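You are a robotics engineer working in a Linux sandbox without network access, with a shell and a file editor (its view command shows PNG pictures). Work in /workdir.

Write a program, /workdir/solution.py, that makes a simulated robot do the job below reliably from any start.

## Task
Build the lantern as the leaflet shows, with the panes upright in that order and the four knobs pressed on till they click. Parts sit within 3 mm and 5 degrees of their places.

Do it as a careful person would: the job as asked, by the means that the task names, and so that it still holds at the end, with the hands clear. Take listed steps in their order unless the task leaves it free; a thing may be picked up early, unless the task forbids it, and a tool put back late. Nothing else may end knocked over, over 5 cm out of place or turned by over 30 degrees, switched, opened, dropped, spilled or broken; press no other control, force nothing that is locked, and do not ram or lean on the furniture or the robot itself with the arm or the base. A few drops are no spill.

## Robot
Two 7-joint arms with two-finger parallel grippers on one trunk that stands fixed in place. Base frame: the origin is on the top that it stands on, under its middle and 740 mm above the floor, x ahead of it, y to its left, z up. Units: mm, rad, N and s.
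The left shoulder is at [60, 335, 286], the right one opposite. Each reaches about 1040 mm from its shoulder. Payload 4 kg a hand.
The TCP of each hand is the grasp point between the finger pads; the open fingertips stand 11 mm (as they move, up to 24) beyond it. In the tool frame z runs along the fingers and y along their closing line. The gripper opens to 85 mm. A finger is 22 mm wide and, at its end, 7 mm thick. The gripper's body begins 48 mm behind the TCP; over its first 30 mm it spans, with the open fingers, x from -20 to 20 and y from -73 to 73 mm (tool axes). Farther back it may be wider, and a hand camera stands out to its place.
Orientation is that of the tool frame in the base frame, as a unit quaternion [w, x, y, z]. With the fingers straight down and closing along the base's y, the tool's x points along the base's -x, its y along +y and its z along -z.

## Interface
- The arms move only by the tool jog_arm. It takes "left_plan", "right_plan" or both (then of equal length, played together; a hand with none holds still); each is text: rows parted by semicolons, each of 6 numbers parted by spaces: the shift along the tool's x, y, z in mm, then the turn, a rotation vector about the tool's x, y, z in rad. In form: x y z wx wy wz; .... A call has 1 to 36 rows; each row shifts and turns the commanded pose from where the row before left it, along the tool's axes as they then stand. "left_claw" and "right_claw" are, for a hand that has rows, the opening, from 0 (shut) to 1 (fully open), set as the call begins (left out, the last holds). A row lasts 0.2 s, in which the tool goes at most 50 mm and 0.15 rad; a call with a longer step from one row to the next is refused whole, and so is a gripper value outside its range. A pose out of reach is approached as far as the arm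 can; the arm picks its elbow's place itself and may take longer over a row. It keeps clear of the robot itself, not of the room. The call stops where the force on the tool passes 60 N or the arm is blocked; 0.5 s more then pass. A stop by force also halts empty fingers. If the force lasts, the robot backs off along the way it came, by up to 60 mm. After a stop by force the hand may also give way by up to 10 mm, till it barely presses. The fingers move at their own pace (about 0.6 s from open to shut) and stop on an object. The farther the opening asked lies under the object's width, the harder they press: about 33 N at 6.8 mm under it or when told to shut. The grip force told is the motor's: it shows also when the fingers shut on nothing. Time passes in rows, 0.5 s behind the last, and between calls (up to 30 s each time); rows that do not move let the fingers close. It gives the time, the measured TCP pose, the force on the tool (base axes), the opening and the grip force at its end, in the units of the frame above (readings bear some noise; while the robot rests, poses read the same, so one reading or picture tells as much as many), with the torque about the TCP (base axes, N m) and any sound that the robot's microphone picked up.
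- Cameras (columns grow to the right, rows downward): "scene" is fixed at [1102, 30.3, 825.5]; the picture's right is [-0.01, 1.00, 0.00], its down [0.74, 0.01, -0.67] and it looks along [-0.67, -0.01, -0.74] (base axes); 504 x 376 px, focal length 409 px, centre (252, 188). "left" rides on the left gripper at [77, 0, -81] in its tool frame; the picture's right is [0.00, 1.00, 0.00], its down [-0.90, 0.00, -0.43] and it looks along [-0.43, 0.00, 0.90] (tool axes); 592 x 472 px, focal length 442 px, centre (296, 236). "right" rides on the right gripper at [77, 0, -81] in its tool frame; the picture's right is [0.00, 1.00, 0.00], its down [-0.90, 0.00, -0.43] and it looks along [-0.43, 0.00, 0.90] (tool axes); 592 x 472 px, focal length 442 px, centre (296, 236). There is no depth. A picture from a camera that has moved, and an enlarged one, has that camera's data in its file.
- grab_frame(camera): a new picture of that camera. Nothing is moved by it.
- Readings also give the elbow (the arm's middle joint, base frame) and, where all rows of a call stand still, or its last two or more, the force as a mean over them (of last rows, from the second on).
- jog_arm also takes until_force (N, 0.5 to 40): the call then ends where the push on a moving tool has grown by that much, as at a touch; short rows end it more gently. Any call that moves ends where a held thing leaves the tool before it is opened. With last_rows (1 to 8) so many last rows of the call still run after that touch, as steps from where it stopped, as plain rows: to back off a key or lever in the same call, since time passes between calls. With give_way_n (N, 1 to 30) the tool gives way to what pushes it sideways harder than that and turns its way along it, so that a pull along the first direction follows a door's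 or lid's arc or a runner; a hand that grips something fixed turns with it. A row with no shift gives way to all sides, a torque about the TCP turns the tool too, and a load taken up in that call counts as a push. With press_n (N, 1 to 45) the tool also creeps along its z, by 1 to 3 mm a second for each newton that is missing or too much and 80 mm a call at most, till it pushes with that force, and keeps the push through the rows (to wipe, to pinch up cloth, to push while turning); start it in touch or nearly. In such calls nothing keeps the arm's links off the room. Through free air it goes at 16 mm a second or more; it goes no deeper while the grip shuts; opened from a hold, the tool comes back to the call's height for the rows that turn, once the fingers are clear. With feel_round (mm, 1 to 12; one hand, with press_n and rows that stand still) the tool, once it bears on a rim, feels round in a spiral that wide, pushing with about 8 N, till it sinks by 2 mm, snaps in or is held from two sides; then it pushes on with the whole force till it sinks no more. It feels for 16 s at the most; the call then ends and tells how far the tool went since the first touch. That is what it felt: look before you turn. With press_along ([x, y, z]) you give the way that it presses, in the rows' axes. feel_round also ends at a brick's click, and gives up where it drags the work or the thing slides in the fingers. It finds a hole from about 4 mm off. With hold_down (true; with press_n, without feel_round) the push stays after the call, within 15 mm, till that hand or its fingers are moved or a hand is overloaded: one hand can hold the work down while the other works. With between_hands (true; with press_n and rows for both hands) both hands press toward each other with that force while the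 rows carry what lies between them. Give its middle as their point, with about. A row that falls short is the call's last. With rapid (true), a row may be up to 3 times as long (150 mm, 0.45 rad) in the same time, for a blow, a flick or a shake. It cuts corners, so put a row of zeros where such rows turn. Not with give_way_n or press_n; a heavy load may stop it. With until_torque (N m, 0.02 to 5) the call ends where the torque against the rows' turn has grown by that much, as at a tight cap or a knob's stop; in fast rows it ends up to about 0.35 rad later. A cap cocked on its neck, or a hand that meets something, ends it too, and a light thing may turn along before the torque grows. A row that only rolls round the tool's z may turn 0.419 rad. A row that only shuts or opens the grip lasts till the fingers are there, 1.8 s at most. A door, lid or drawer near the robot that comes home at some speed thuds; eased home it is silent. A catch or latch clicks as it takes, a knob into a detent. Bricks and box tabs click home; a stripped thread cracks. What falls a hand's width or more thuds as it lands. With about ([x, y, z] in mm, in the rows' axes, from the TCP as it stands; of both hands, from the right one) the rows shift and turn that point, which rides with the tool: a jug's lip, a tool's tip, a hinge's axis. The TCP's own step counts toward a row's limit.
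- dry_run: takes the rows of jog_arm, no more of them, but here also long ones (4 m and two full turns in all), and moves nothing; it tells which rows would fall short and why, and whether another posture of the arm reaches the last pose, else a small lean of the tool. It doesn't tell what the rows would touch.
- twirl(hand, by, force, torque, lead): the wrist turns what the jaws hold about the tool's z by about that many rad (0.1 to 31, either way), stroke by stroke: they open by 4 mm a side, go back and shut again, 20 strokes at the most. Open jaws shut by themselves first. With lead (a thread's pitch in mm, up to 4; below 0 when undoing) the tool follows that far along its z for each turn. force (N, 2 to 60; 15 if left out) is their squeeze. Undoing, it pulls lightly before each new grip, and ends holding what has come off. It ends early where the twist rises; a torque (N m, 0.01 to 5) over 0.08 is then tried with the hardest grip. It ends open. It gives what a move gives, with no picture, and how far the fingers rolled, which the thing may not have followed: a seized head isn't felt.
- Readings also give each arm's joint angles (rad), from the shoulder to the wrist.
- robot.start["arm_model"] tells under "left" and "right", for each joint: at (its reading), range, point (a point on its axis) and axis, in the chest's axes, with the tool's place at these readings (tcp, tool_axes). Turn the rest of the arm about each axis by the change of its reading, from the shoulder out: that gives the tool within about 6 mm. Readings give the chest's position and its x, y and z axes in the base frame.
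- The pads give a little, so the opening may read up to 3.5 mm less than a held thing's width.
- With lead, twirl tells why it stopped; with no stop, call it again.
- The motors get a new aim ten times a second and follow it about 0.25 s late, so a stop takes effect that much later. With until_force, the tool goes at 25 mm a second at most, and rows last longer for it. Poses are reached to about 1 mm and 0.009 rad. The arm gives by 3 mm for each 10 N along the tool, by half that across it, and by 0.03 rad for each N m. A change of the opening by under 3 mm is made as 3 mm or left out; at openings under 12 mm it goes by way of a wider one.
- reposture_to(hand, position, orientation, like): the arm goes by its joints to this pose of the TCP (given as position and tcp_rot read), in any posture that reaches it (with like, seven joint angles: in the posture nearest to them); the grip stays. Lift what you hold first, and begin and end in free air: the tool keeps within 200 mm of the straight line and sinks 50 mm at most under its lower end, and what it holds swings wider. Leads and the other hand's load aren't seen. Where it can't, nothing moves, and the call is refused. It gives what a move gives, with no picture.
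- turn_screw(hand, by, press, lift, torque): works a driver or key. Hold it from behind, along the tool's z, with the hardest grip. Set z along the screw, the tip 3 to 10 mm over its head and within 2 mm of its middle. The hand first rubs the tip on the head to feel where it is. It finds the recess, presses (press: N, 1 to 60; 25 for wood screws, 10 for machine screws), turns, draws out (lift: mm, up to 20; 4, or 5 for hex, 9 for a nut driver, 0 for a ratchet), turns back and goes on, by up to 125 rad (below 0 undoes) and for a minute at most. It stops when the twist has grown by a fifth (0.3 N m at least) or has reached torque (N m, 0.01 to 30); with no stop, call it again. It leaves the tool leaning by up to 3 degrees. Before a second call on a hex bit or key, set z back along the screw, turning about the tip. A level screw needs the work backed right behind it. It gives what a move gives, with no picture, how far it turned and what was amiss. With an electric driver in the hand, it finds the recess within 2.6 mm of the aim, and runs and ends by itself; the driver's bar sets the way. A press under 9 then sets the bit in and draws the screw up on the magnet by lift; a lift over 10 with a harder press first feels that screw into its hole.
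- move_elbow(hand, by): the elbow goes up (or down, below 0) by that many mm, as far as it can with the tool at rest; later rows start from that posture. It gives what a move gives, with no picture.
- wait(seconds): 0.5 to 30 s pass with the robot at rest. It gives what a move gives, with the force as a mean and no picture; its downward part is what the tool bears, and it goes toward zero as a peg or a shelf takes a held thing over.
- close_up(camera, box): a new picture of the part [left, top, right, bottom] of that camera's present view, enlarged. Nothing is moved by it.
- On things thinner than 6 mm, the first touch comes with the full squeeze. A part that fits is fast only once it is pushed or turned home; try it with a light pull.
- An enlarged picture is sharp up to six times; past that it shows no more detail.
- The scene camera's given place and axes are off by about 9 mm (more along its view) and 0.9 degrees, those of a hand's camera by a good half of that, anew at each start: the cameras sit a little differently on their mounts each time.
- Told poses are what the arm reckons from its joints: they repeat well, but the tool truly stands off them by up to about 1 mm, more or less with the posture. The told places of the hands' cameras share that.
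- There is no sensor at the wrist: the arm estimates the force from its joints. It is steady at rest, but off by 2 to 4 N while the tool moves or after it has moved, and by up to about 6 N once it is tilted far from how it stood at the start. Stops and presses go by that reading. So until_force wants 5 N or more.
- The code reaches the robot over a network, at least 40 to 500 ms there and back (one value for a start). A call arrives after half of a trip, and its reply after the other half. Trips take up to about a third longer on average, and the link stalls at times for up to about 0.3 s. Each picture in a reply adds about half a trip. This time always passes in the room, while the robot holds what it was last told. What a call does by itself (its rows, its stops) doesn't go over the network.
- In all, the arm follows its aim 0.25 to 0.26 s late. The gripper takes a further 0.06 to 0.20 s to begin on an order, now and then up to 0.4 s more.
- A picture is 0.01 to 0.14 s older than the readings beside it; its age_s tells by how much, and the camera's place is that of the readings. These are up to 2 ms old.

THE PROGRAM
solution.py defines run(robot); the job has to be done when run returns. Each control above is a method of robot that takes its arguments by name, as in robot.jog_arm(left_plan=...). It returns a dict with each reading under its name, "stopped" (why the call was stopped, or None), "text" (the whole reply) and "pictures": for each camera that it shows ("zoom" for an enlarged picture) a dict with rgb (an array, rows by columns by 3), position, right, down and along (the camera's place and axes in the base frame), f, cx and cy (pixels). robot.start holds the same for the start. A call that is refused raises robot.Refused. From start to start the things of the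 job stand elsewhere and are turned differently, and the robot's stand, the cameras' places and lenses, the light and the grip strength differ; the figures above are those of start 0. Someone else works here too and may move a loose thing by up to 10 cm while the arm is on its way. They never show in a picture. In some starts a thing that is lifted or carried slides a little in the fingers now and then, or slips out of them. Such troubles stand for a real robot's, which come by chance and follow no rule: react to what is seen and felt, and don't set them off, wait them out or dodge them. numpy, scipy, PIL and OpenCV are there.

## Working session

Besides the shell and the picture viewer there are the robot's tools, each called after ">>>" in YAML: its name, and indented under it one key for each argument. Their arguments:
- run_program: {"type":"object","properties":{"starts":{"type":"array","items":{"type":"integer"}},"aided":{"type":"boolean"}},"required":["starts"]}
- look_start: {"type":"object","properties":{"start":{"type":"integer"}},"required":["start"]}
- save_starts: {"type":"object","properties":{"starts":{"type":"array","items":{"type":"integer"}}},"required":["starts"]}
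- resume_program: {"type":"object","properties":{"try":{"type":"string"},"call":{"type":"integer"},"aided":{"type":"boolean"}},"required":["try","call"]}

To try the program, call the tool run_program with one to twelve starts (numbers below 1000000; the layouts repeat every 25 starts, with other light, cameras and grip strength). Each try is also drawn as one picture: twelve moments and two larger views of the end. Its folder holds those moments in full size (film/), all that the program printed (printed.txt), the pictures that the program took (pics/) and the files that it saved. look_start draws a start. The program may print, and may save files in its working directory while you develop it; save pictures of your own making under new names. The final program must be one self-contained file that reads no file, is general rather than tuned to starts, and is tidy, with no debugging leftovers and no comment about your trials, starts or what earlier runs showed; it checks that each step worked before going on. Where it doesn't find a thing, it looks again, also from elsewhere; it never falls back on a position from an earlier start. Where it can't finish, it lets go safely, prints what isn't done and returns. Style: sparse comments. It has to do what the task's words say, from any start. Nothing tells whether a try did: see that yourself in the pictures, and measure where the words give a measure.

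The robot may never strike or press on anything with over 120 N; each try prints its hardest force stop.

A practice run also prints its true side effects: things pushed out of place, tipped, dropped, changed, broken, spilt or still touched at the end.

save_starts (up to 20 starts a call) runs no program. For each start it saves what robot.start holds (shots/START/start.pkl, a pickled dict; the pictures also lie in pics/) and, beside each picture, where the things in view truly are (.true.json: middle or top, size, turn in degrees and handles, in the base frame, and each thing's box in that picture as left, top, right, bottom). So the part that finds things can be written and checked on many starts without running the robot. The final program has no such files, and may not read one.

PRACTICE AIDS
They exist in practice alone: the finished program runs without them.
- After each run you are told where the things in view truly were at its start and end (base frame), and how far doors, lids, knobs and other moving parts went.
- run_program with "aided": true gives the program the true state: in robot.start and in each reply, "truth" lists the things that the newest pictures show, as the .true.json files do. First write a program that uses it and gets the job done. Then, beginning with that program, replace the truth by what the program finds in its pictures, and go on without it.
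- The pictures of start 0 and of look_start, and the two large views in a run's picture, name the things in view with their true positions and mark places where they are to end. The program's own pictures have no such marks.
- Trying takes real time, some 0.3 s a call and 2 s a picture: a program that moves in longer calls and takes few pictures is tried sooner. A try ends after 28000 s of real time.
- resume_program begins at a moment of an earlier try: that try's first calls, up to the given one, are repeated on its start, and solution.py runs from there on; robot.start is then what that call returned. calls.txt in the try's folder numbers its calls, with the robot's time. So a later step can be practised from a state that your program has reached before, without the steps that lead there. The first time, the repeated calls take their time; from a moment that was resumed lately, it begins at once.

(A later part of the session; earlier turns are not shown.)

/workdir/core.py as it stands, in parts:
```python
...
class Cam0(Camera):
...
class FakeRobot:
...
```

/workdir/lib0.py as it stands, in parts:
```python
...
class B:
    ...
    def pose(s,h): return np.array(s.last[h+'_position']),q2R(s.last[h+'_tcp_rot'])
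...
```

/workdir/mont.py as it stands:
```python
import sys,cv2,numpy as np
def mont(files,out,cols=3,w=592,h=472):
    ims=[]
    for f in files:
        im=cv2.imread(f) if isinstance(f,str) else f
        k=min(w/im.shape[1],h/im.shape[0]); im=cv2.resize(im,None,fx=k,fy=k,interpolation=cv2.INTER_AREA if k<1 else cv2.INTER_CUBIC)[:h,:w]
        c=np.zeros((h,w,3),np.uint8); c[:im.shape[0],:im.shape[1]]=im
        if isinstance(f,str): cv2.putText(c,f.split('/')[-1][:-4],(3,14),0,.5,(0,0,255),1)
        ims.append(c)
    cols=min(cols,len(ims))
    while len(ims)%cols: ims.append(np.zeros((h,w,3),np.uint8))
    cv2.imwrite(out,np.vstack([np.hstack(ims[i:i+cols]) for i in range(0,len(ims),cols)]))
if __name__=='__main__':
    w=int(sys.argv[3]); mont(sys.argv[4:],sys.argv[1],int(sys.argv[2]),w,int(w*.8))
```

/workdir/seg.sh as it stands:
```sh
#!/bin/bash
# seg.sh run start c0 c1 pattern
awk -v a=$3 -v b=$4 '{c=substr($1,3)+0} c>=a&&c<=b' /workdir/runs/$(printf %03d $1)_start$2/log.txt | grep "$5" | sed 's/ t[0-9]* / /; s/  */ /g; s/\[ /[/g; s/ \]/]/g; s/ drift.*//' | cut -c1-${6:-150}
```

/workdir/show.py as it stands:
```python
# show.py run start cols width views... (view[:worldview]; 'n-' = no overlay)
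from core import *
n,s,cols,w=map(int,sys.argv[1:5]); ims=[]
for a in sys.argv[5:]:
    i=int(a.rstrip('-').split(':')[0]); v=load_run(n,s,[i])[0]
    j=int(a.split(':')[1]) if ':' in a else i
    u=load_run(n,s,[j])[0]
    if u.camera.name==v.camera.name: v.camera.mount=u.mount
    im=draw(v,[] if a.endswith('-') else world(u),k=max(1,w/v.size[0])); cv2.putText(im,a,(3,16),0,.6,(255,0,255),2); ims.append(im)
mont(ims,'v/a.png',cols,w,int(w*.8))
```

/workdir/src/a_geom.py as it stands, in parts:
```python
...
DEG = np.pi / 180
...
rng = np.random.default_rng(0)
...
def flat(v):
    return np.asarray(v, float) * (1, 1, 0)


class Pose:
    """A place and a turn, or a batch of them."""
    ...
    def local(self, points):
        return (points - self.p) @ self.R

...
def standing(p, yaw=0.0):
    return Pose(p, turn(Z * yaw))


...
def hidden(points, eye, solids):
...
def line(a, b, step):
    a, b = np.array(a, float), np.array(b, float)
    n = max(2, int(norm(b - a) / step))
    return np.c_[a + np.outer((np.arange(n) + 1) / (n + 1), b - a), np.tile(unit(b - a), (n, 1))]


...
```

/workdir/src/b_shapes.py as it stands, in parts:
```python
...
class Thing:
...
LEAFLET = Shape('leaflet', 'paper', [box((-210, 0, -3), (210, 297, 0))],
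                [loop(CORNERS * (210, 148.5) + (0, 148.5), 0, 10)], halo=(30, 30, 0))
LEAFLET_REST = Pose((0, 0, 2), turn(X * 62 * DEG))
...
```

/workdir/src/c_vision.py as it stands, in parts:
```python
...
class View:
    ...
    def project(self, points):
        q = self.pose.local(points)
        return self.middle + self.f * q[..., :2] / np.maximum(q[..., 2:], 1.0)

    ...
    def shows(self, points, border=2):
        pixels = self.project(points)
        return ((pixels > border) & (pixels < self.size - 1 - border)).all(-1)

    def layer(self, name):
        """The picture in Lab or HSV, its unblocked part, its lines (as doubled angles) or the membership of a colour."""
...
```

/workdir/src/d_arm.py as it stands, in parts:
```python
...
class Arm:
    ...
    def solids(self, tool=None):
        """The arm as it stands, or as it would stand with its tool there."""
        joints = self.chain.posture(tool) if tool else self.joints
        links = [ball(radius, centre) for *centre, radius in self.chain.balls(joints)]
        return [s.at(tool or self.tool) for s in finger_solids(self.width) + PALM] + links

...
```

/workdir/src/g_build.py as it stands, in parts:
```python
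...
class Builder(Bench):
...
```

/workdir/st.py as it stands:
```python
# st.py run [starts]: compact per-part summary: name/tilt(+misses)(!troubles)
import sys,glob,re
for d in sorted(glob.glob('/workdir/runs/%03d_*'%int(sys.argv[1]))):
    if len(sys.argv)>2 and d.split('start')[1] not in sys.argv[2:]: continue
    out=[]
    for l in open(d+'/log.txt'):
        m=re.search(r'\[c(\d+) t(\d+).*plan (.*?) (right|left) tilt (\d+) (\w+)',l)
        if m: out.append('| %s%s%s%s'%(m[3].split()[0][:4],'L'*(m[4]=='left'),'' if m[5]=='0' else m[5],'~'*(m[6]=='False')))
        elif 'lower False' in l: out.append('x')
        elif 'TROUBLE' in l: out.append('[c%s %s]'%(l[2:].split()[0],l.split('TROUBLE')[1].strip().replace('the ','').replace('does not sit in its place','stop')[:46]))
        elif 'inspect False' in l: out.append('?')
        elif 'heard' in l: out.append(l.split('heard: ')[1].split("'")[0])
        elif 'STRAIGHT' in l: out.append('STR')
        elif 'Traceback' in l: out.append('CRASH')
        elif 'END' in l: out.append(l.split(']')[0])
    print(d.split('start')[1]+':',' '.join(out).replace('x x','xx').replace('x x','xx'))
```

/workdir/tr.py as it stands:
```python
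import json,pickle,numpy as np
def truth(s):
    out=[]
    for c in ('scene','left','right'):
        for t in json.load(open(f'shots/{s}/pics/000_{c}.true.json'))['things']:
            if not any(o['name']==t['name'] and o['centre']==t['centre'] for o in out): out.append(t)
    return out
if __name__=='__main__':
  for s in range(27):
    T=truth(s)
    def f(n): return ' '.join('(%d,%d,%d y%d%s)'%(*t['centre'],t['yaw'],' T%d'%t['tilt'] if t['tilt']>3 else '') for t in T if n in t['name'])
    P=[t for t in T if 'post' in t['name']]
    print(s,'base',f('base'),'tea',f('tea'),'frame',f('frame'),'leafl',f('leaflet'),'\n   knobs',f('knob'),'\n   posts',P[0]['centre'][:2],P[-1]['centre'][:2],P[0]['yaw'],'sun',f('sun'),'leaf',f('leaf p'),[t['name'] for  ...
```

>>> run_program:
  starts: [153,56,1003,1013,165,166,167,168,169,170,171,172]

```text
start 153: the program ran to its end; ended at 873 s after 561 calls; force stops 0; side effects: none; picture: runs/029_start153/film.png
truly, at the start (base frame, mm): lantern base middle [391.0, 67.0, 10.0], turned 25.0 degrees; battery tealight middle [313.0, -43.0, 34.0], turned -25.0 degrees; lantern post middle [146.0, -115.0, 69.0], turned 45.0 degrees; lantern post middle [183.0, -79.0, 69.0], turned 45.0 degrees; lantern post middle [220.0, -42.0, 69.0], turned 45.0 degrees; lantern post middle [257.0, -5.0, 69.0], turned 45.0 degrees; blossom pane middle [562.0, 213.0, 59.0], turned 54.0 degrees; sun pane middle [656.0, 144.0, 59.0], turned 54.0 degrees; leaf pane middle [516.0, 247.0, 59.0], turned 54.0 degrees; snowflake pane middle [609.0, 179.0, 59.0], turned 54.0 degrees; lantern frame middle [741.0, 243.0, 14.0], turned 35.0 degrees; lantern knob middle [221.0, -210.0, 27.0], turned -47.0 degrees; lantern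 knob middle [253.0, -102.0, 27.0], turned 28.0 degrees; lantern knob middle [105.0, -215.0, 9.0], turned -60.0 degrees; lantern knob middle [346.0, -190.0, 27.0], turned -56.0 degrees; lantern leaflet middle [299.0, 303.0, 133.0], turned 48.0 degrees
truly, at the end (base frame, mm): lantern base middle [391.0, 67.0, 10.0], turned 25.0 degrees; lantern post middle [412.0, 123.0, 73.0], turned -155.0 degrees; lantern post middle [335.0, 87.0, 73.0], turned -65.0 degrees; lantern post middle [447.0, 47.0, 73.0], turned 115.0 degrees; lantern post middle [371.0, 11.0, 73.0], turned 25.0 degrees; blossom pane middle [409.0, 29.0, 70.0], turned 25.0 degrees; sun pane middle [430.0, 85.0, 70.0], turned 115.0 degrees; leaf pane middle [373.0, 105.0, 70.0], turned 25.0 degrees; snowflake pane middle [353.0, 49.0, 70.0], turned 115.0 degrees; lantern frame middle [391.0, 68.0, 125.0], turned -65.0 degrees; lantern knob middle [371.0, 11.0, 141.0], turned -38.0 degrees; lantern knob middle [335.0, 87.0, 141.0], turned 33.0 degrees; lantern knob middle [412.0, 123.0, 141.0], turned 126.0 degrees; lantern knob middle [447.0, 47.0, 141.0], turned -39.0 degrees; lantern leaflet middle [299.0, 303.0, 133.0], turned 48.0 degrees
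The lantern is built.

start 56: the program ran to its end; ended at 1317 s after 638 calls; force stops 0; side effects: none; picture: runs/029_start56/film.png
truly, at the start (base frame, mm): lantern base middle [439.0, 55.0, 10.0], turned 22.0 degrees; battery tealight middle [362.0, -160.0, 34.0], turned -72.0 degrees; lantern post middle [146.0, -115.0, 69.0], turned 45.0 degrees; lantern post middle [183.0, -79.0, 69.0], turned 45.0 degrees; lantern post middle [220.0, -42.0, 69.0], turned 45.0 degrees; lantern post middle [257.0, -5.0, 69.0], turned 45.0 degrees; blossom pane middle [569.0, 221.0, 59.0], turned 42.0 degrees; sun pane middle [646.0, 135.0, 59.0], turned 42.0 degrees; leaf pane middle [530.0, 264.0, 59.0], turned 42.0 degrees; snowflake pane middle [607.0, 178.0, 59.0], turned 42.0 degrees; lantern frame middle [758.0, 343.0, 11.0], turned -45.0 degrees; lantern knob middle [326.0, -285.0, 9.0], turned 47.0 degrees; lantern knob middle [196.0, -155.0, 27.0], turned 134.0 degrees; lantern knob middle [79.0, -123.0, 11.0], turned 48.0 degrees; lantern knob middle [216.0, -93.0, 27.0], turned 137.0 degrees; lantern leaflet middle [229.0, 217.0, 133.0], turned 45.0 degrees
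truly, at the end (base frame, mm): lantern base middle [441.0, 54.0, 10.0], turned 20.0 degrees; lantern post middle [466.0, 107.0, 73.0], turned -160.0 degrees; lantern post middle [495.0, 29.0, 73.0], turned 110.0 degrees; lantern post middle [387.0, 79.0, 73.0], turned -71.0 degrees; lantern post middle [416.0, 0.0, 73.0], turned 20.0 degrees; blossom pane middle [455.0, 14.0, 70.0], turned 20.0 degrees; sun pane middle [481.0, 68.0, 70.0], turned 110.0 degrees; leaf pane middle [426.0, 93.0, 70.0], turned 20.0 degrees; snowflake pane middle [401.0, 39.0, 70.0], turned 110.0 degrees; lantern frame middle [441.0, 54.0, 125.0], turned -160.0 degrees; lantern knob middle [466.0, 107.0, 141.0], turned -16.0 degrees; lantern knob middle [495.0, 29.0, 141.0], turned 123.0 degrees; lantern knob middle [416.0, 0.0, 141.0], turned 30.0 degrees; lantern knob middle [387.0, 79.0, 141.0], turned 128.0 degrees
The lantern is built.

start 1003: the program ran to its end; ended at 1031 s after 654 calls; force stops 0; side effects: none; picture: runs/029_start1003/film.png
truly, at the start (base frame, mm): lantern base middle [391.0, 67.0, 10.0], turned 25.0 degrees; battery tealight middle [313.0, -43.0, 34.0], turned -25.0 degrees; lantern post middle [146.0, -115.0, 69.0], turned 45.0 degrees; lantern post middle [183.0, -79.0, 69.0], turned 45.0 degrees; lantern post middle [220.0, -42.0, 69.0], turned 45.0 degrees; lantern post middle [257.0, -5.0, 69.0], turned 45.0 degrees; blossom pane middle [562.0, 213.0, 59.0], turned 54.0 degrees; sun pane middle [656.0, 144.0, 59.0], turned 54.0 degrees; leaf pane middle [516.0, 247.0, 59.0], turned 54.0 degrees; snowflake pane middle [609.0, 179.0, 59.0], turned 54.0 degrees; lantern frame middle [741.0, 243.0, 14.0], turned 35.0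 degrees; lantern knob middle [221.0, -210.0, 27.0], turned -47.0 degrees; lantern knob middle [253.0, -102.0, 27.0], turned 28.0 degrees; lantern knob middle [105.0, -215.0, 9.0], turned -60.0 degrees; lantern knob middle [346.0, -190.0, 27.0], turned -56.0 degrees; lantern leaflet middle [299.0, 303.0, 133.0], turned 48.0 degrees
truly, at the end (base frame, mm): lantern base middle [392.0, 66.0, 10.0], turned 23.0 degrees; lantern post middle [414.0, 121.0, 73.0], turned -157.0 degrees; lantern post middle [337.0, 88.0, 73.0], turned -67.0 degrees; lantern post middle [446.0, 43.0, 73.0], turned 113.0 degrees; lantern post middle [369.0, 11.0, 73.0], turned 22.0 degrees; blossom pane middle [408.0, 27.0, 70.0], turned 22.0 degrees; sun pane middle [430.0, 82.0, 70.0], turned 112.0 degrees; leaf pane middle [376.0, 105.0, 70.0], turned 23.0 degrees; snowflake pane middle [352.0, 49.0, 70.0], turned -67.0 degrees; lantern frame middle [391.0, 65.0, 125.0], turned -67.0 degrees; lantern knob middle [369.0, 11.0, 141.0], turned -31.0 degrees; lantern knob middle [446.0, 43.0, 141.0], turned 21.0 degrees; lantern knob middle [336.0, 88.0, 141.0], turned 142.0 degrees; lantern knob middle [414.0, 121.0, 141.0], turned -32.0 degrees; lantern leaflet middle [299.0, 303.0, 133.0], turned 48.0 degrees
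The lantern is built.

start 1013: the program ran to its end; ended at 889 s after 552 calls; force stops 0; side effects: none; picture: runs/029_start1013/film.png
truly, at the start (base frame, mm): lantern base middle [391.0, 61.0, 10.0], turned 17.0 degrees; battery tealight middle [293.0, -106.0, 34.0], turned 26.0 degrees; lantern post middle [146.0, -115.0, 69.0], turned 45.0 degrees; lantern post middle [183.0, -79.0, 69.0], turned 45.0 degrees; lantern post middle [220.0, -42.0, 69.0], turned 45.0 degrees; lantern post middle [257.0, -5.0, 69.0], turned 45.0 degrees; blossom pane middle [556.0, 203.0, 59.0], turned 34.0 degrees; sun pane middle [621.0, 107.0, 59.0], turned 34.0 degrees; leaf pane middle [524.0, 251.0, 59.0], turned 34.0 degrees; snowflake pane middle [589.0, 155.0, 59.0], turned 34.0 degrees; lantern frame middle [713.0, 312.0, 14.0], turned 6.0 degrees; lantern knob middle [288.0, -233.0, 27.0], turned 27.0 degrees; lantern knob middle [179.0, -272.0, 9.0], turned 159.0 degrees; lantern knob middle [372.0, -201.0, 11.0], turned -175.0 degrees; lantern knob middle [339.0, -221.0, 11.0], turned -43.0 degrees; lantern post board middle [255.0, -113.0, 8.0], turned 45.0 degrees
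truly, at the end (base frame, mm): lantern base middle [390.0, 61.0, 10.0], turned 17.0 degrees; lantern post middle [418.0, 114.0, 73.0], turned -163.0 degrees; lantern post middle [338.0, 89.0, 73.0], turned -73.0 degrees; lantern post middle [443.0, 33.0, 73.0], turned 107.0 degrees; lantern post middle [363.0, 8.0, 73.0], turned 17.0 degrees; blossom pane middle [403.0, 20.0, 70.0], turned 17.0 degrees; sun pane middle [431.0, 73.0, 70.0], turned 107.0 degrees; leaf pane middle [378.0, 101.0, 70.0], turned 17.0 degrees; snowflake pane middle [350.0, 49.0, 70.0], turned 107.0 degrees; lantern frame middle [390.0, 61.0, 125.0], turned -73.0 degrees; lantern knob middle [443.0, 33.0, 141.0], turned 49.0 degrees; lantern knob middle [418.0, 114.0, 141.0], turned -169.0 degrees; lantern knob middle [363.0, 8.0, 141.0], turned -110.0 degrees; lantern knob middle [338.0, 89.0, 141.0], turned 50.0 degrees
The lantern is built.

start 165: the program ran to its end; ended at 875 s after 554 calls; force stops 0; side effects: none; picture: runs/029_start165/film.png
truly, at the start (base frame, mm): lantern base middle [415.0, 83.0, 10.0], turned 52.0 degrees; battery tealight middle [282.0, -57.0, 34.0], turned -70.0 degrees; lantern post middle [146.0, -115.0, 69.0], turned 45.0 degrees; lantern post middle [183.0, -78.0, 69.0], turned 45.0 degrees; lantern post middle [220.0, -42.0, 69.0], turned 45.0 degrees; lantern post middle [257.0, -5.0, 69.0], turned 45.0 degrees; blossom pane middle [532.0, 201.0, 59.0], turned 50.0 degrees; sun pane middle [621.0, 126.0, 59.0], turned 50.0 degrees; leaf pane middle [488.0, 238.0, 59.0], turned 50.0 degrees; snowflake pane middle [577.0, 163.0, 59.0], turned 50.0 degrees; lantern frame middle [632.0, 288.0, 14.0], turned -104.0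 degrees; lantern knob middle [367.0, -199.0, 11.0], turned 2.0 degrees; lantern knob middle [311.0, -225.0, 27.0], turned -47.0 degrees; lantern knob middle [204.0, -123.0, 27.0], turned 122.0 degrees; lantern knob middle [102.0, -69.0, 11.0], turned 1.0 degrees; lantern leaflet middle [254.0, 242.0, 133.0], turned 44.0 degrees
truly, at the end (base frame, mm): lantern base middle [415.0, 83.0, 10.0], turned 52.0 degrees; lantern post middle [408.0, 142.0, 73.0], turned -128.0 degrees; lantern post middle [474.0, 90.0, 73.0], turned 142.0 degrees; lantern post middle [356.0, 76.0, 73.0], turned -38.0 degrees; lantern post middle [422.0, 24.0, 73.0], turned 52.0 degrees; blossom pane middle [382.0, 109.0, 70.0], turned 52.0 degrees; sun pane middle [389.0, 50.0, 70.0], turned -38.0 degrees; leaf pane middle [448.0, 57.0, 70.0], turned 52.0 degrees; snowflake pane middle [441.0, 116.0, 70.0], turned -38.0 degrees; lantern frame middle [415.0, 83.0, 125.0], turned -128.0 degrees; lantern knob middle [408.0, 142.0, 141.0], turned 89.0 degrees; lantern knob middle [356.0, 76.0, 141.0], turned -17.0 degrees; lantern knob middle [474.0, 90.0, 141.0], turned 112.0 degrees; lantern knob middle [422.0, 24.0, 141.0], turned 62.0 degrees
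The lantern is built.

start 166: the program ran to its end; ended at 883 s after 588 calls; force stops 0; side effects: none; picture: runs/029_start166/film.png
truly, at the start (base frame, mm): lantern base middle [527.0, -220.0, 10.0], turned -36.0 degrees; battery tealight middle [346.0, -265.0, 34.0], turned -157.0 degrees; lantern post middle [172.0, -135.0, 69.0], turned 0.0 degrees; lantern post middle [224.0, -135.0, 69.0], turned 0.0 degrees; lantern post middle [276.0, -135.0, 69.0], turned 0.0 degrees; lantern post middle [328.0, -135.0, 69.0], turned 0.0 degrees; blossom pane middle [692.0, -189.0, 59.0], turned -4.0 degrees; sun pane middle [684.0, -305.0, 59.0], turned -4.0 degrees; leaf pane middle [697.0, -131.0, 59.0], turned -4.0 degrees; snowflake pane middle [688.0, -247.0, 59.0], turned -4.0 degrees; lantern frame middle [860.0, -183.0, 14.0], turned -107.0 degrees; lantern knob middle [218.0, -309.0, 27.0], turned 17.0 degrees; lantern knob middle [256.0, -168.0, 27.0], turned -179.0 degrees; lantern knob middle [214.0, -359.0, 11.0], turned -35.0 degrees; lantern leaflet middle [475.0, 33.0, 133.0], turned -1.0 degrees; lantern post board middle [250.0, -210.0, 8.0], turned 0.0 degrees
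truly, at the end (base frame, mm): lantern base middle [526.0, -220.0, 10.0], turned -37.0 degrees; lantern post middle [585.0, -211.0, 73.0], turned 143.0 degrees; lantern post middle [518.0, -161.0, 73.0], turned -127.0 degrees; lantern post middle [468.0, -229.0, 73.0], turned -37.0 degrees; lantern post middle [535.0, -279.0, 73.0], turned 53.0 degrees; blossom pane middle [492.0, -195.0, 70.0], turned 54.0 degrees; sun pane middle [501.0, -254.0, 70.0], turned -37.0 degrees; leaf pane middle [560.0, -245.0, 70.0], turned 54.0 degrees; snowflake pane middle [552.0, -186.0, 70.0], turned -37.0 degrees; lantern frame middle [526.0, -220.0, 125.0], turned -127.0 degrees; lantern knob middle [535.0, -279.0, 141.0], turned 14.0 degrees; lantern knob middle [468.0, -229.0, 141.0], turned -55.0 degrees; lantern knob middle [585.0, -211.0, 141.0], turned 159.0 degrees; lantern knob middle [518.0, -161.0, 141.0], turned 9.0 degrees
The lantern is built.

start 167: the program ran to its end; ended at 931 s after 572 calls; force stops 0; side effects: none; picture: runs/029_start167/film.png
truly, at the start (base frame, mm): lantern base middle [522.0, -218.0, 10.0], turned 9.0 degrees; battery tealight middle [351.0, -260.0, 34.0], turned -51.0 degrees; lantern post middle [172.0, -135.0, 69.0], turned 0.0 degrees; lantern post middle [224.0, -135.0, 69.0], turned 0.0 degrees; lantern post middle [276.0, -135.0, 69.0], turned 0.0 degrees; lantern post middle [328.0, -135.0, 69.0], turned 0.0 degrees; blossom pane middle [660.0, -192.0, 59.0], turned 7.0 degrees; sun pane middle [673.0, -307.0, 59.0], turned 7.0 degrees; leaf pane middle [654.0, -134.0, 59.0], turned 7.0 degrees; snowflake pane middle [667.0, -249.0, 59.0], turned 7.0 degrees; lantern frame middle [867.0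, -287.0, 13.0], turned 172.0 degrees; lantern knob middle [169.0, -32.0, 9.0], turned 45.0 degrees; lantern knob middle [176.0, -294.0, 27.0], turned 178.0 degrees; lantern leaflet middle [477.0, 53.0, 133.0], turned 0.0 degrees; lantern pane board middle [738.0, -211.0, 13.0], turned 7.0 degrees; lantern post board middle [250.0, -210.0, 8.0], turned 0.0 degrees
truly, at the end (base frame, mm): lantern base middle [522.0, -218.0, 10.0], turned 8.0 degrees; lantern post middle [474.0, -182.0, 73.0], turned -82.0 degrees; lantern post middle [557.0, -170.0, 73.0], turned -172.0 degrees; lantern post middle [569.0, -253.0, 73.0], turned 98.0 degrees; lantern post middle [486.0, -265.0, 73.0], turned 8.0 degrees; blossom pane middle [528.0, -259.0, 70.0], turned 8.0 degrees; sun pane middle [563.0, -212.0, 70.0], turned 99.0 degrees; leaf pane middle [516.0, -176.0, 70.0], turned 8.0 degrees; snowflake pane middle [480.0, -223.0, 70.0], turned 98.0 degrees; lantern frame middle [522.0, -218.0, 125.0], turned -172.0 degrees; lantern knob middle [474.0, -182.0, 141.0], turned 161.0 degrees; lantern knob middle [570.0, -253.0, 141.0], turned -134.0 degrees; lantern knob middle [486.0, -265.0, 141.0], turned 83.0 degrees; lantern knob middle [557.0, -170.0, 141.0], turned -119.0 degrees
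The lantern is built.

start 168: the program ran to its end; ended at 1101 s after 579 calls; force stops 0; side effects: none; picture: runs/029_start168/film.png
truly, at the start (base frame, mm): lantern base middle [529.0, -217.0, 10.0], turned -16.0 degrees; battery tealight middle [347.0, -304.0, 34.0], turned -14.0 degrees; lantern post middle [172.0, -135.0, 69.0], turned 0.0 degrees; lantern post middle [224.0, -135.0, 69.0], turned 0.0 degrees; lantern post middle [276.0, -135.0, 69.0], turned 0.0 degrees; lantern post middle [328.0, -135.0, 69.0], turned 0.0 degrees; blossom pane middle [681.0, -169.0, 59.0], turned -5.0 degrees; sun pane middle [672.0, -285.0, 59.0], turned -5.0 degrees; leaf pane middle [686.0, -111.0, 59.0], turned -5.0 degrees; snowflake pane middle [677.0, -227.0, 59.0], turned -5.0 degrees; lantern frame middle [822.0, -285.0, 14.0], turned 33.0 degrees; lantern knob middle [242.0, -198.0, 27.0], turned 43.0 degrees; lantern knob middle [231.0, -308.0, 27.0], turned -103.0 degrees; lantern leaflet middle [480.0, 45.0, 133.0], turned 2.0 degrees; lantern pane board middle [754.0, -203.0, 13.0], turned -5.0 degrees
truly, at the end (base frame, mm): lantern base middle [529.0, -217.0, 10.0], turned -16.0 degrees; lantern post middle [582.0, -188.0, 73.0], turned 164.0 degrees; lantern post middle [501.0, -165.0, 73.0], turned -106.0 degrees; lantern post middle [558.0, -269.0, 73.0], turned 74.0 degrees; lantern post middle [478.0, -246.0, 73.0], turned -16.0 degrees; blossom pane middle [518.0, -258.0, 70.0], turned -16.0 degrees; sun pane middle [570.0, -229.0, 70.0], turned 74.0 degrees; leaf pane middle [541.0, -177.0, 70.0], turned -16.0 degrees; snowflake pane middle [489.0, -206.0, 70.0], turned -106.0 degrees; lantern frame middle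 [529.0, -217.0, 125.0], turned 74.0 degrees; lantern knob middle [558.0, -269.0, 141.0], turned -4.0 degrees; lantern knob middle [582.0, -188.0, 141.0], turned 24.0 degrees; lantern knob middle [477.0, -246.0, 141.0], turned -100.0 degrees; lantern knob middle [501.0, -165.0, 141.0], turned 145.0 degrees
The lantern is built.

start 169: the program ran to its end; ended at 952 s after 571 calls; force stops 0; side effects: none; picture: runs/029_start169/film.png
truly, at the start (base frame, mm): lantern base middle [533.0, -196.0, 10.0], turned -34.0 degrees; battery tealight middle [428.0, -215.0, 24.0], turned 7.0 degrees; lantern post middle [222.0, -135.0, 69.0], turned 0.0 degrees; lantern post middle [274.0, -135.0, 69.0], turned 0.0 degrees; lantern post middle [326.0, -135.0, 69.0], turned 0.0 degrees; lantern post middle [378.0, -135.0, 69.0], turned 0.0 degrees; blossom pane middle [751.0, -171.0, 59.0], turned 1.0 degrees; sun pane middle [753.0, -287.0, 59.0], turned 1.0 degrees; leaf pane middle [750.0, -114.0, 59.0], turned 1.0 degrees; snowflake pane middle [752.0, -229.0, 59.0], turned 1.0 degrees; lantern frame middle [895.0, -180.0, 14.0], turned -128.0 degrees; lantern knob middle [255.0, -264.0, 27.0], turned 121.0 degrees; lantern knob middle [291.0, -316.0, 27.0], turned 20.0 degrees; lantern knob middle [210.0, -178.0, 27.0], turned -132.0 degrees; lantern leaflet middle [546.0, 50.0, 133.0], turned -1.0 degrees; lantern post board middle [300.0, -210.0, 8.0], turned 0.0 degrees
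truly, at the end (base frame, mm): lantern base middle [534.0, -196.0, 10.0], turned -34.0 degrees; lantern post middle [592.0, -184.0, 73.0], turned 146.0 degrees; lantern post middle [522.0, -137.0, 73.0], turned -124.0 degrees; lantern post middle [475.0, -207.0, 73.0], turned -34.0 degrees; lantern post middle [545.0, -254.0, 73.0], turned 56.0 degrees; blossom pane middle [499.0, -172.0, 70.0], turned 56.0 degrees; sun pane middle [510.0, -231.0, 70.0], turned -34.0 degrees; leaf pane middle [568.0, -219.0, 70.0], turned 56.0 degrees; snowflake pane middle [557.0, -160.0, 70.0], turned -34.0 degrees; lantern frame middle [533.0, -196.0, 125.0], turned -124.0 degrees; lantern knob middle [522.0, -137.0, 141.0], turned 126.0 degrees; lantern knob middle [592.0, -184.0, 141.0], turned 34.0 degrees; lantern knob middle [475.0, -207.0, 141.0], turned -161.0 degrees; lantern knob middle [545.0, -254.0, 141.0], turned -175.0 degrees
The lantern is built.

start 170: the program ran to its end; ended at 1118 s after 578 calls; force stops 0; side effects: none; picture: runs/029_start170/film.png
truly, at the start (base frame, mm): lantern base middle [472.0, -206.0, 10.0], turned -4.0 degrees; battery tealight middle [380.0, -205.0, 24.0], turned 136.0 degrees; lantern post middle [177.0, -128.0, 69.0], turned -3.0 degrees; lantern post middle [229.0, -131.0, 69.0], turned -3.0 degrees; lantern post middle [281.0, -134.0, 69.0], turned -3.0 degrees; lantern post middle [333.0, -137.0, 69.0], turned -3.0 degrees; blossom pane middle [683.0, -164.0, 59.0], turned -5.0 degrees; sun pane middle [673.0, -280.0, 59.0], turned -5.0 degrees; leaf pane middle [689.0, -106.0, 59.0], turned -5.0 degrees; snowflake pane middle [678.0, -222.0, 59.0], turned -5.0 degrees; lantern frame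 middle [801.0, -190.0, 14.0], turned 9.0 degrees; lantern knob middle [165.0, -40.0, 11.0], turned -154.0 degrees; lantern knob middle [96.0, -216.0, 11.0], turned -39.0 degrees; lantern knob middle [270.0, -261.0, 27.0], turned -155.0 degrees; lantern knob middle [253.0, -213.0, 27.0], turned 169.0 degrees; lantern leaflet middle [477.0, 50.0, 133.0], turned 0.0 degrees
truly, at the end (base frame, mm): lantern base middle [472.0, -206.0, 10.0], turned -4.0 degrees; lantern post middle [517.0, -167.0, 73.0], turned 176.0 degrees; lantern post middle [433.0, -161.0, 73.0], turned -94.0 degrees; lantern post middle [512.0, -251.0, 73.0], turned 86.0 degrees; lantern post middle [428.0, -245.0, 73.0], turned -4.0 degrees; blossom pane middle [470.0, -248.0, 70.0], turned -4.0 degrees; sun pane middle [515.0, -209.0, 70.0], turned 86.0 degrees; leaf pane middle [475.0, -164.0, 70.0], turned -4.0 degrees; snowflake pane middle [430.0, -203.0, 70.0], turned 86.0 degrees; lantern frame middle [473.0, -206.0, 125.0], turned -4.0 degrees; lantern knob middle [433.0, -161.0, 141.0], turned 161.0 degrees; lantern knob middle [512.0, -251.0, 141.0], turned -157.0 degrees; lantern knob middle [517.0, -167.0, 141.0], turned -157.0 degrees; lantern knob middle [428.0, -245.0, 141.0], turned 157.0 degrees
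The lantern is built.

start 171: the program ran to its end; ended at 310 s after 170 calls; force stops 0; side effects: none; picture: runs/029_start171/film.png
truly, at the start (base frame, mm): lantern base middle [407.0, 101.0, 10.0], turned 39.0 degrees; battery tealight middle [317.0, -101.0, 34.0], turned -109.0 degrees; lantern post middle [146.0, -115.0, 69.0], turned 45.0 degrees; lantern post middle [183.0, -78.0, 69.0], turned 45.0 degrees; lantern post middle [220.0, -42.0, 69.0], turned 45.0 degrees; lantern post middle [257.0, -5.0, 69.0], turned 45.0 degrees; blossom pane middle [542.0, 208.0, 59.0], turned 37.0 degrees; sun pane middle [612.0, 115.0, 59.0], turned 37.0 degrees; leaf pane middle [508.0, 254.0, 59.0], turned 37.0 degrees; snowflake pane middle [577.0, 161.0, 59.0], turned 37.0 degrees; lantern frame middle [754.0, 239.0, 14.0], turned 112.0 degrees; lantern knob middle [260.0, -127.0, 27.0], turned 26.0 degrees; lantern knob middle [278.0, -275.0, 11.0], turned 164.0 degrees; lantern knob middle [278.0, -183.0, 27.0], turned 3.0 degrees; lantern knob middle [325.0, -250.0, 11.0], turned -165.0 degrees; lantern leaflet middle [221.0, 215.0, 133.0], turned 40.0 degrees
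truly, at the end (base frame, mm): lantern base middle [407.0, 101.0, 10.0], turned 39.0 degrees; battery tealight middle [317.0, -101.0, 34.0], turned -109.0 degrees; lantern post middle [146.0, -115.0, 69.0], turned 45.0 degrees; lantern post middle [183.0, -78.0, 69.0], turned 45.0 degrees; lantern post middle [220.0, -42.0, 69.0], turned 45.0 degrees; lantern post middle [257.0, -5.0, 69.0], turned 45.0 degrees; blossom pane middle [542.0, 208.0, 59.0], turned 37.0 degrees; sun pane middle [612.0, 115.0, 59.0], turned 37.0 degrees; leaf pane middle [508.0, 254.0, 59.0], turned 37.0 degrees; snowflake pane middle [577.0, 161.0, 59.0], turned 37.0 degrees; lantern frame middle [754.0, 239.0, 14.0], turned 112.0 degrees; lantern knob middle [260.0, -127.0, 27.0], turned 26.0 degrees; lantern knob middle [278.0, -275.0, 11.0], turned 164.0 degrees; lantern knob middle [278.0, -183.0, 27.0], turned 3.0 degrees; lantern knob middle [325.0, -250.0, 11.0], turned -165.0 degrees
Not done: no leaflet was found. Still to be mounted: tealight, post, post, post, post, blossom pane, sun pane, leaf pane, snowflake pane, frame, knob, knob, knob, knob.

start 172: the program ran to its end; ended at 1052 s after 625 calls; force stops 0; side effects: none; picture: runs/029_start172/film.png
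truly, at the start (base frame, mm): lantern base middle [534.0, -175.0, 10.0], turned -12.0 degrees; battery tealight middle [395.0, -179.0, 18.0], turned 92.0 degrees; lantern post middle [175.0, -117.0, 69.0], turned -1.0 degrees; lantern post middle [227.0, -118.0, 69.0], turned -1.0 degrees; lantern post middle [279.0, -119.0, 69.0], turned -1.0 degrees; lantern post middle [331.0, -119.0, 69.0], turned -1.0 degrees; blossom pane middle [706.0, -174.0, 59.0], turned -1.0 degrees; sun pane middle [705.0, -290.0, 59.0], turned -1.0 degrees; leaf pane middle [707.0, -116.0, 59.0], turned -1.0 degrees; snowflake pane middle [706.0, -232.0, 59.0], turned -1.0 degrees; lantern frame middle [841.0, -151.0, 14.0], turned 1.0 degrees; lantern knob middle [148.0, -162.0, 27.0], turned -149.0 degrees; lantern knob middle [198.0, -193.0, 27.0], turned 170.0 degrees; lantern knob middle [236.0, -349.0, 11.0], turned -60.0 degrees; lantern leaflet middle [500.0, 50.0, 133.0], turned 0.0 degrees; lantern post board middle [252.0, -193.0, 8.0], turned -1.0 degrees
truly, at the end (base frame, mm): lantern base middle [534.0, -176.0, 10.0], turned -12.0 degrees; lantern post middle [584.0, -143.0, 73.0], turned 168.0 degrees; lantern post middle [502.0, -126.0, 73.0], turned -102.0 degrees; lantern post middle [566.0, -226.0, 73.0], turned 78.0 degrees; lantern post middle [484.0, -208.0, 73.0], turned -12.0 degrees; blossom pane middle [525.0, -217.0, 70.0], turned -12.0 degrees; sun pane middle [575.0, -184.0, 70.0], turned 78.0 degrees; leaf pane middle [543.0, -135.0, 70.0], turned -12.0 degrees; snowflake pane middle [493.0, -167.0, 70.0], turned 78.0 degrees; lantern frame middle [534.0, -176.0, 125.0], turned -12.0 degrees; lantern knob middle [584.0, -143.0, 141.0], turned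 170.0 degrees; lantern knob middle [484.0, -208.0, 141.0], turned 142.0 degrees; lantern knob middle [502.0, -126.0, 141.0], turned -22.0 degrees; lantern knob middle [567.0, -226.0, 141.0], turned -125.0 degrees
The lantern is built.
```

```bash
cd /workdir; python3 st.py 29 | cut -c1-520; ./seg.sh 29 171 0 170 'leaflet\|TROUBLE\|inspect\|align' 260 | head -24; python3 show.py 29 171 2 700 0 1 2:3 3
```

```text
1003: | teal | post | post xxxxx | post xxxxx | post7 STR | blos15 | sun22 xx | leaf15 x | snow15 [c392 snowflake pane has shifted in fingers] | framL | knob snap | knob snap | knob15 [c550 knob is no longer where it was seen] ? | knob38 snap ? ? | knob8 snap [c654 t1031 v217
1013: | teal | post | post | post | post8 | blos15 | sun7 | leaf15 | snow7 x | framL | knob snap | knob45 snap | knob snap | knob8 snap [c552 t889 v172
153: | teal | post | post | post | post7 STR | blos15 | sun22 | leaf15 | snow15 | framL | knob snap | knob snap | knob15 snap | knob38 snap [c561 t873 v174
165: | teal | post x | post | post | post8 | blos7 | sun15 | leaf7 | snow7 | framL | knob snap | knob8 snap | knob15 snap | knob8 snap [c554 t875 v174
166: | teal | post | post | post STR | post8 | blos | sun | leaf | snow | fram22 [c364 frame slipped out of fingers] | fram22 | knob8 snap | knob105 [c464 knob stop] | knob60 snap | knob23 snap | knob23 snap [c588 t883 v182
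167: | teal | post | post | post [c166 post has shifted in fingers] | post8 x | blos | sun | leaf | snow | fram38 | knob45 snap | knob8 snap STR | knob~ [c482 knob stop] | knob38 snap | knob30 snap [c572 t930 v179
168: | teal | post | post | post | post8 | blos | sun | leaf | snow [c325 snowflake pane has shifted in fingers] | fram15 [c355 frame slipped out of fingers] | fram15 | knob snap | knob15 [c441 knob is no longer where it was seen] ? | knob8 snap | knob23 snap | knob38 snap [c579 t1101 v182
169: STR | teal7 [c62 tealight is no longer where it was seen] | teal | post | post STR | post | post | blos7 | sun7 | leaf15 | snow7 | fram30 | knob snap | knob15 snap | knob15 snap | knob15 snap [c571 t952 v181
170: | teal7 | post | post | post | post8 | blos | sun | leaf | snow | fram15 | knob snap | knob15 snap | knob15 snap | knob30~ [c509 knob stop] | knob90 [c535 knob stop] | knob52 snap [c578 t1118 v176
171: ? ? ? ? ? ? ? ? [c56 no leaflet was found] ? ? ? ? ? ? ? ? [c107 no leaflet was found] ? ? ? ? ? ? ? ? [c155 no leaflet was found] [c168 no leaflet was found] [c168 no leaflet was found] [c170 t310 v56
172: | teal52 [c68 tealight slipped out of fingers] | teal82 [c86 tealight is no longer where it was seen] | teal52 STR | post x | post | post | post7 | blos | sun | leaf7 | snow | fram22 | knob15 snap STR | knob23 snap | knob15 snap | knob38~ [c582 knob stop] | knob45 snap [c625 t1052 v189
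56: | teal | post | post xxxxxxxxxxx [c185 post does not go in] | post STR | post7 | blos15 | sun15 | leaf15 | snow15 x | framL7 | knob15 snap | knob snap | knob82 [c556 knob stop] | knob38 snap | knob15 snap [c638 t1317 v203
[c14 v1] inspect False base c[330.5 248.9 9.7] yaw140.5 lean0.0/0
[c17 v2] inspect False base c[344.5 -135.3 9.7] yaw137.1 lean0.0/0
[c21 v4] inspect False base c[344. -409.3 9.7] yaw-45.0 lean0.0/0
[c24 v5] inspect False base c[323.3 -434.2 9.7] yaw-47.5 lean0.0/0
[c30 v7] inspect False base c[75.6 -483.2 9.7] yaw135.4 lean0.0/0
[c33 v8] inspect False base c[-1.1 -442.7 9.7] yaw-71.1 lean0.0/0
[c39 v10] inspect False base c[128.9 -541.8 9.7] yaw-77.9 lean0.0/0
[c42 v11] inspect False base c[110.1 -549.8 9.7] yaw-46.7 lean0.0/0
[c49 v13] inspect True base c[404.5 101.3 9.7] yaw39.0 lean0.0/0
[c49 v13] sightings ['leaflet c[225.1 203.1 132.4] yaw41.6 lean62.0/-48', 'leaflet c[444.6 -300.5 132.4] yaw-135.7 lean62.0/134', 'leaflet c[391.8 -353.2 132.4] yaw-135.3 lean62.0/135', 'leaflet c[317.8 -130.2 132.4] yaw134.8 lean62.0/45']
[c50 v14] sightings ['leaflet c[389.5 -356.3 132.4] yaw-134.9 lean62.0/135', 'leaflet c[235.4 -480.2 132.4] yaw46.5 lean62.0/-44']
[c53 v15] sightings ['leaflet c[239.9 -91.5 132.4] yaw151.2 lean62.0/61', 'leaflet c[286.3 -78.6 132.4] yaw135.3 lean62.0/45', 'leaflet c[259.4 -87.7 132.4] yaw149.0 lean62.0/59', 'leaflet c[258.3 -282.2 132.4] yaw44.7 lean62.0/-45']
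[c53 v15] leaflet 1 leaflet c[261.5 -85.7 132.4] yaw148.3 lean62.0/58
[c56 v16] sightings ['leaflet c[236.2 198.4 132.4] yaw40.2 lean62.0/-50', 'leaflet c[105.3 50.4 132.4] yaw-127.9 lean62.0/142', 'leaflet c[175.1 147.2 132.4] yaw40.9 lean62.0/-49', 'leaflet c[233.6 124.6 132.4] yaw18.1 lean62.0/-72']
[c56 v16] TROUBLE no leaflet was found
[c62 v18] inspect False base c[379.6 -401.2 9.7] yaw-63.3 lean0.0/0
[c65 v19] inspect False base c[396.4 -392.2 9.7] yaw27.9 lean0.0/0
[c69 v21] inspect False base c[348.4 -382.9 9.7] yaw-46.8 lean0.0/0
[c72 v22] inspect False base c[318.2 -416.1 9.7] yaw136.8 lean0.0/0
[c78 v24] inspect False base c[74. -485.1 9.7] yaw137.6 lean0.0/0
[c81 v25] inspect False base c[26.2 -436.3 9.7] yaw136.0 lean0.0/0
[c87 v27] inspect False base c[156.7 -582.6 9.7] yaw147.1 lean0.0/0
[c90 v28] inspect False base c[131.7 -542.1 9.7] yaw-68.1 lean0.0/0
[c97 v30] inspect True base c[404.4 101.3 9.7] yaw39.0 lean0.0/0
```

View /workdir/v/a.png

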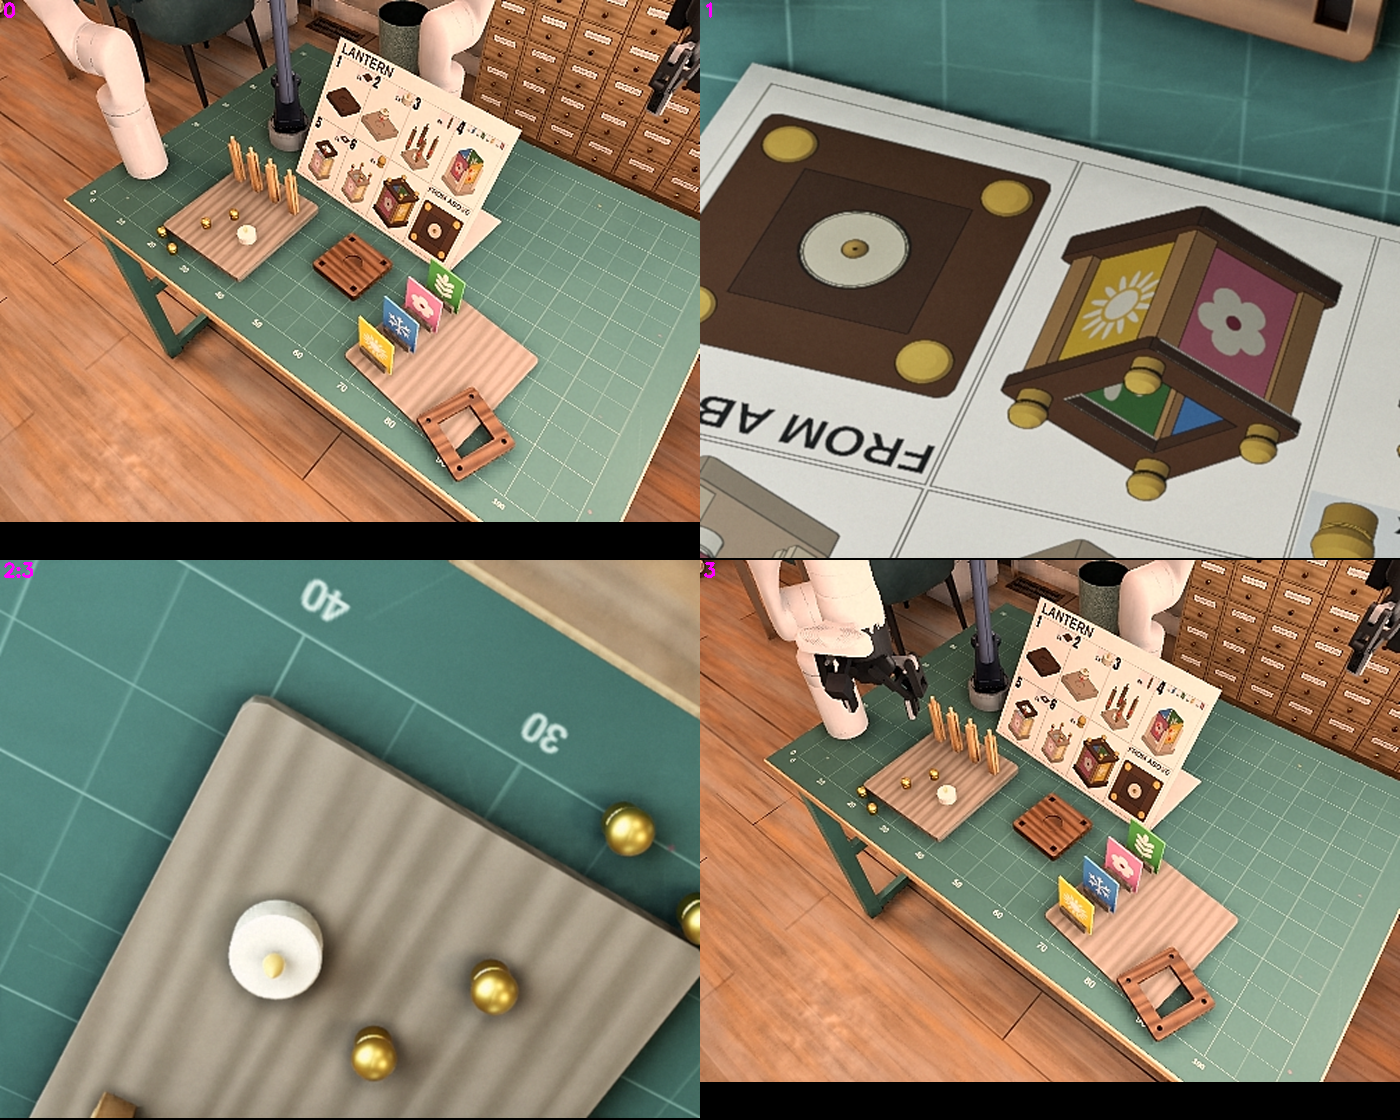

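```bash
cd /workdir; cat > tw.py <<'E'
from core import *
from tr import truth
import os
rows=[]
def leaflet(s):
    for k in (s,s%25,s%25+1000,s%25+1025,s%25+25,s%25+50):
        if os.path.exists(f'shots/{k}'):
            for t in truth(k):
                if 'leaflet' in t['name']: return Thing(LEAFLET,standing(flat(t['centre']),t['yaw']*DEG)@Pose((0,-93,0))@LEAFLET_REST)
if __name__=='__main__':
  for s in sorted(map(int,os.listdir('shots'))):
    b=Builder(FakeRobot(s)); L=leaflet(s)
    for c in ('scene','right','left'):
        v=View(b.arms[0].robot.start['pictures'][c],Cam0(c)); v.blockers=[x for a in b.arms for x in a.solids()] if c=='scene' else []
        rgb=cv2.GaussianBlur(v.rgb.astype(float),(0,0),.8); m=v.layer('mat')>.5
        mat=np.median(rgb[m],0) if m.sum()>500 else np.full(3,np.nan)
        pap=np.full(3,np.nan)
        if L:
            P=L.pose@rng.uniform((-200,5,0),(200,290,0),(1500,3)); P=P[v.shows(P)&~hidden(P,v.pose.p,v.blockers)]
            if len(P)>100 and L.pose.local(v.pose.p)[2]>20:
                u=v.project(P).round().astype(int); x=rgb[u[:,1],u[:,0]]; pap=np.median(x[x.sum(1)>np.percentile(x.sum(1),55)],0)
        lo=rgb.min(2); top=np.median(rgb[(lo>np.percentile(lo,95))],0)
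        rows.append((s,c,mat,pap,top,m.mean()))
  pickle.dump(rows,open('/tmp/wb.pkl','wb'))
E
python3 tw.py; python3 - <<'E'
import pickle,numpy as np,cv2
rows=pickle.load(open('/tmp/wb.pkl','rb'))
im=np.full((900,1350,3),255,np.uint8)
def ch(x): return np.log(x[[0,2]]/x[1])
def plot(i,j,X,Y,lab,cols):
    X,Y=np.array(X),np.array(Y); ok=np.isfinite(X+Y)
    cx,cy=np.median(X[ok]),np.median(Y[ok])
    for k in range(-4,5):
        cv2.line(im,(j*450+225+k*50,i*450),(j*450+225+k*50,i*450+449),(230,230,230)); cv2.line(im,(j*450,i*450+225+k*50),(j*450+449,i*450+225+k*50),(230,230,230))
    for x,y,c in zip(X[ok],Y[ok],np.array(cols)[ok]): cv2.circle(im,(int(j*450+225+(x-cx)*500),int(i*450+225-(y-cy)*500)),3,tuple(map(int,c)),-1)
    cv2.putText(im,lab+' %.2f %.2f'%(cx,cy),(j*450+5,i*450+15),0,.5,(0,0,0)); cv2.rectangle(im,(j*450,i*450),(j*450+449,i*450+449),(0,0,0))
cols=[{'scene':(0,0,255),'right':(255,0,0),'left':(0,160,0)}[r[1]] for r in rows]
M,P,T=[np.array([ch(r[k]) for r in rows]) for k in (2,3,4)]
plot(0,0,M[:,0],M[:,1],'mat r/g b/g',cols); plot(1,0,P[:,0],P[:,1],'paper r/g b/g',cols)
plot(0,1,M[:,0],P[:,0],'r/g mat->paper',cols); plot(1,1,M[:,1],P[:,1],'b/g mat->paper',cols)
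plot(0,2,T[:,0],P[:,0],'r/g top->paper',cols); plot(1,2,T[:,1],P[:,1],'b/g top->paper',cols)
cv2.imwrite('/workdir/v/a.png',im)
for c in ('scene','right','left'):
    S=sorted([(round(1-r[3].min()/r[3].max(),2),r[0],int(r[3].max())) for r in rows if r[1]==c and np.isfinite(r[3][0])])[::-1]; print(c,len(S),[tuple(map(float,x)) for x in S[:8]], 'dark',sorted(x[2] for x in S)[:6])
E
```

```text
scene 117 [(0.16, 1010.0, 252.0), (0.14, 1017.0, 246.0), (0.12, 1037.0, 224.0), (0.1, 22.0, 213.0), (0.09, 1013.0, 224.0), (0.08, 24.0, 227.0), (0.08, 2.0, 244.0), (0.07, 1034.0, 221.0)] dark [180, 186, 187, 198, 200, 206]
right 2 [(0.07, 1027.0, 187.0), (0.07, 1024.0, 237.0)] dark [187, 237]
left 102 [(0.1, 1007.0, 231.0), (0.09, 1035.0, 232.0), (0.09, 66.0, 209.0), (0.09, 2.0, 226.0), (0.08, 23.0, 227.0), (0.07, 1023.0, 214.0), (0.07, 1012.0, 242.0), (0.07, 33.0, 215.0)] dark [183, 191, 193, 193, 194, 198]
```

View /workdir/v/a.png

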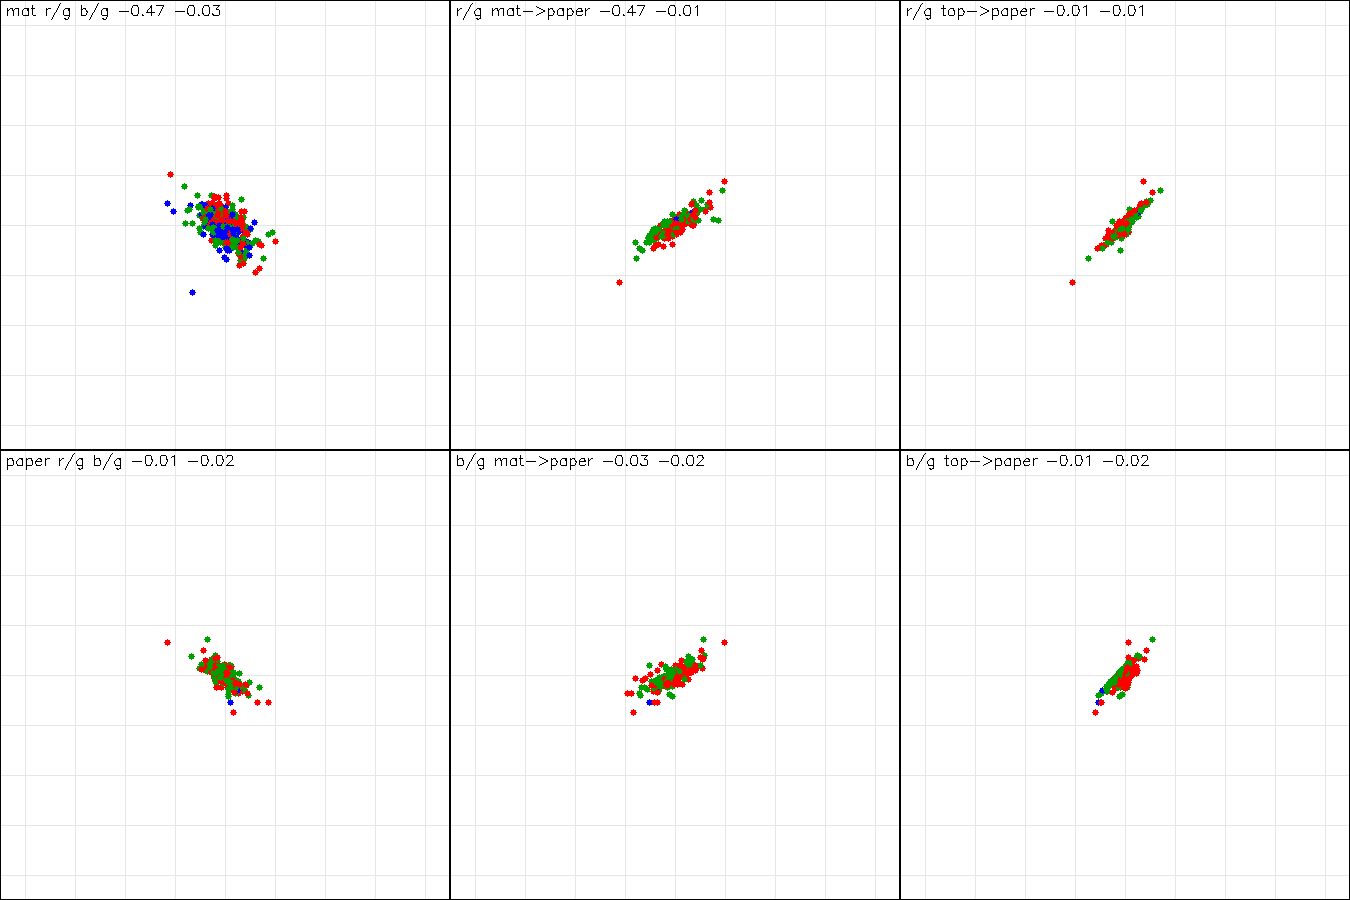

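>>> save_starts:
  starts: [171]

```text
shots/171: start.pkl, pics/000_scene.true.json, pics/000_right.true.json, pics/000_left.true.json
```

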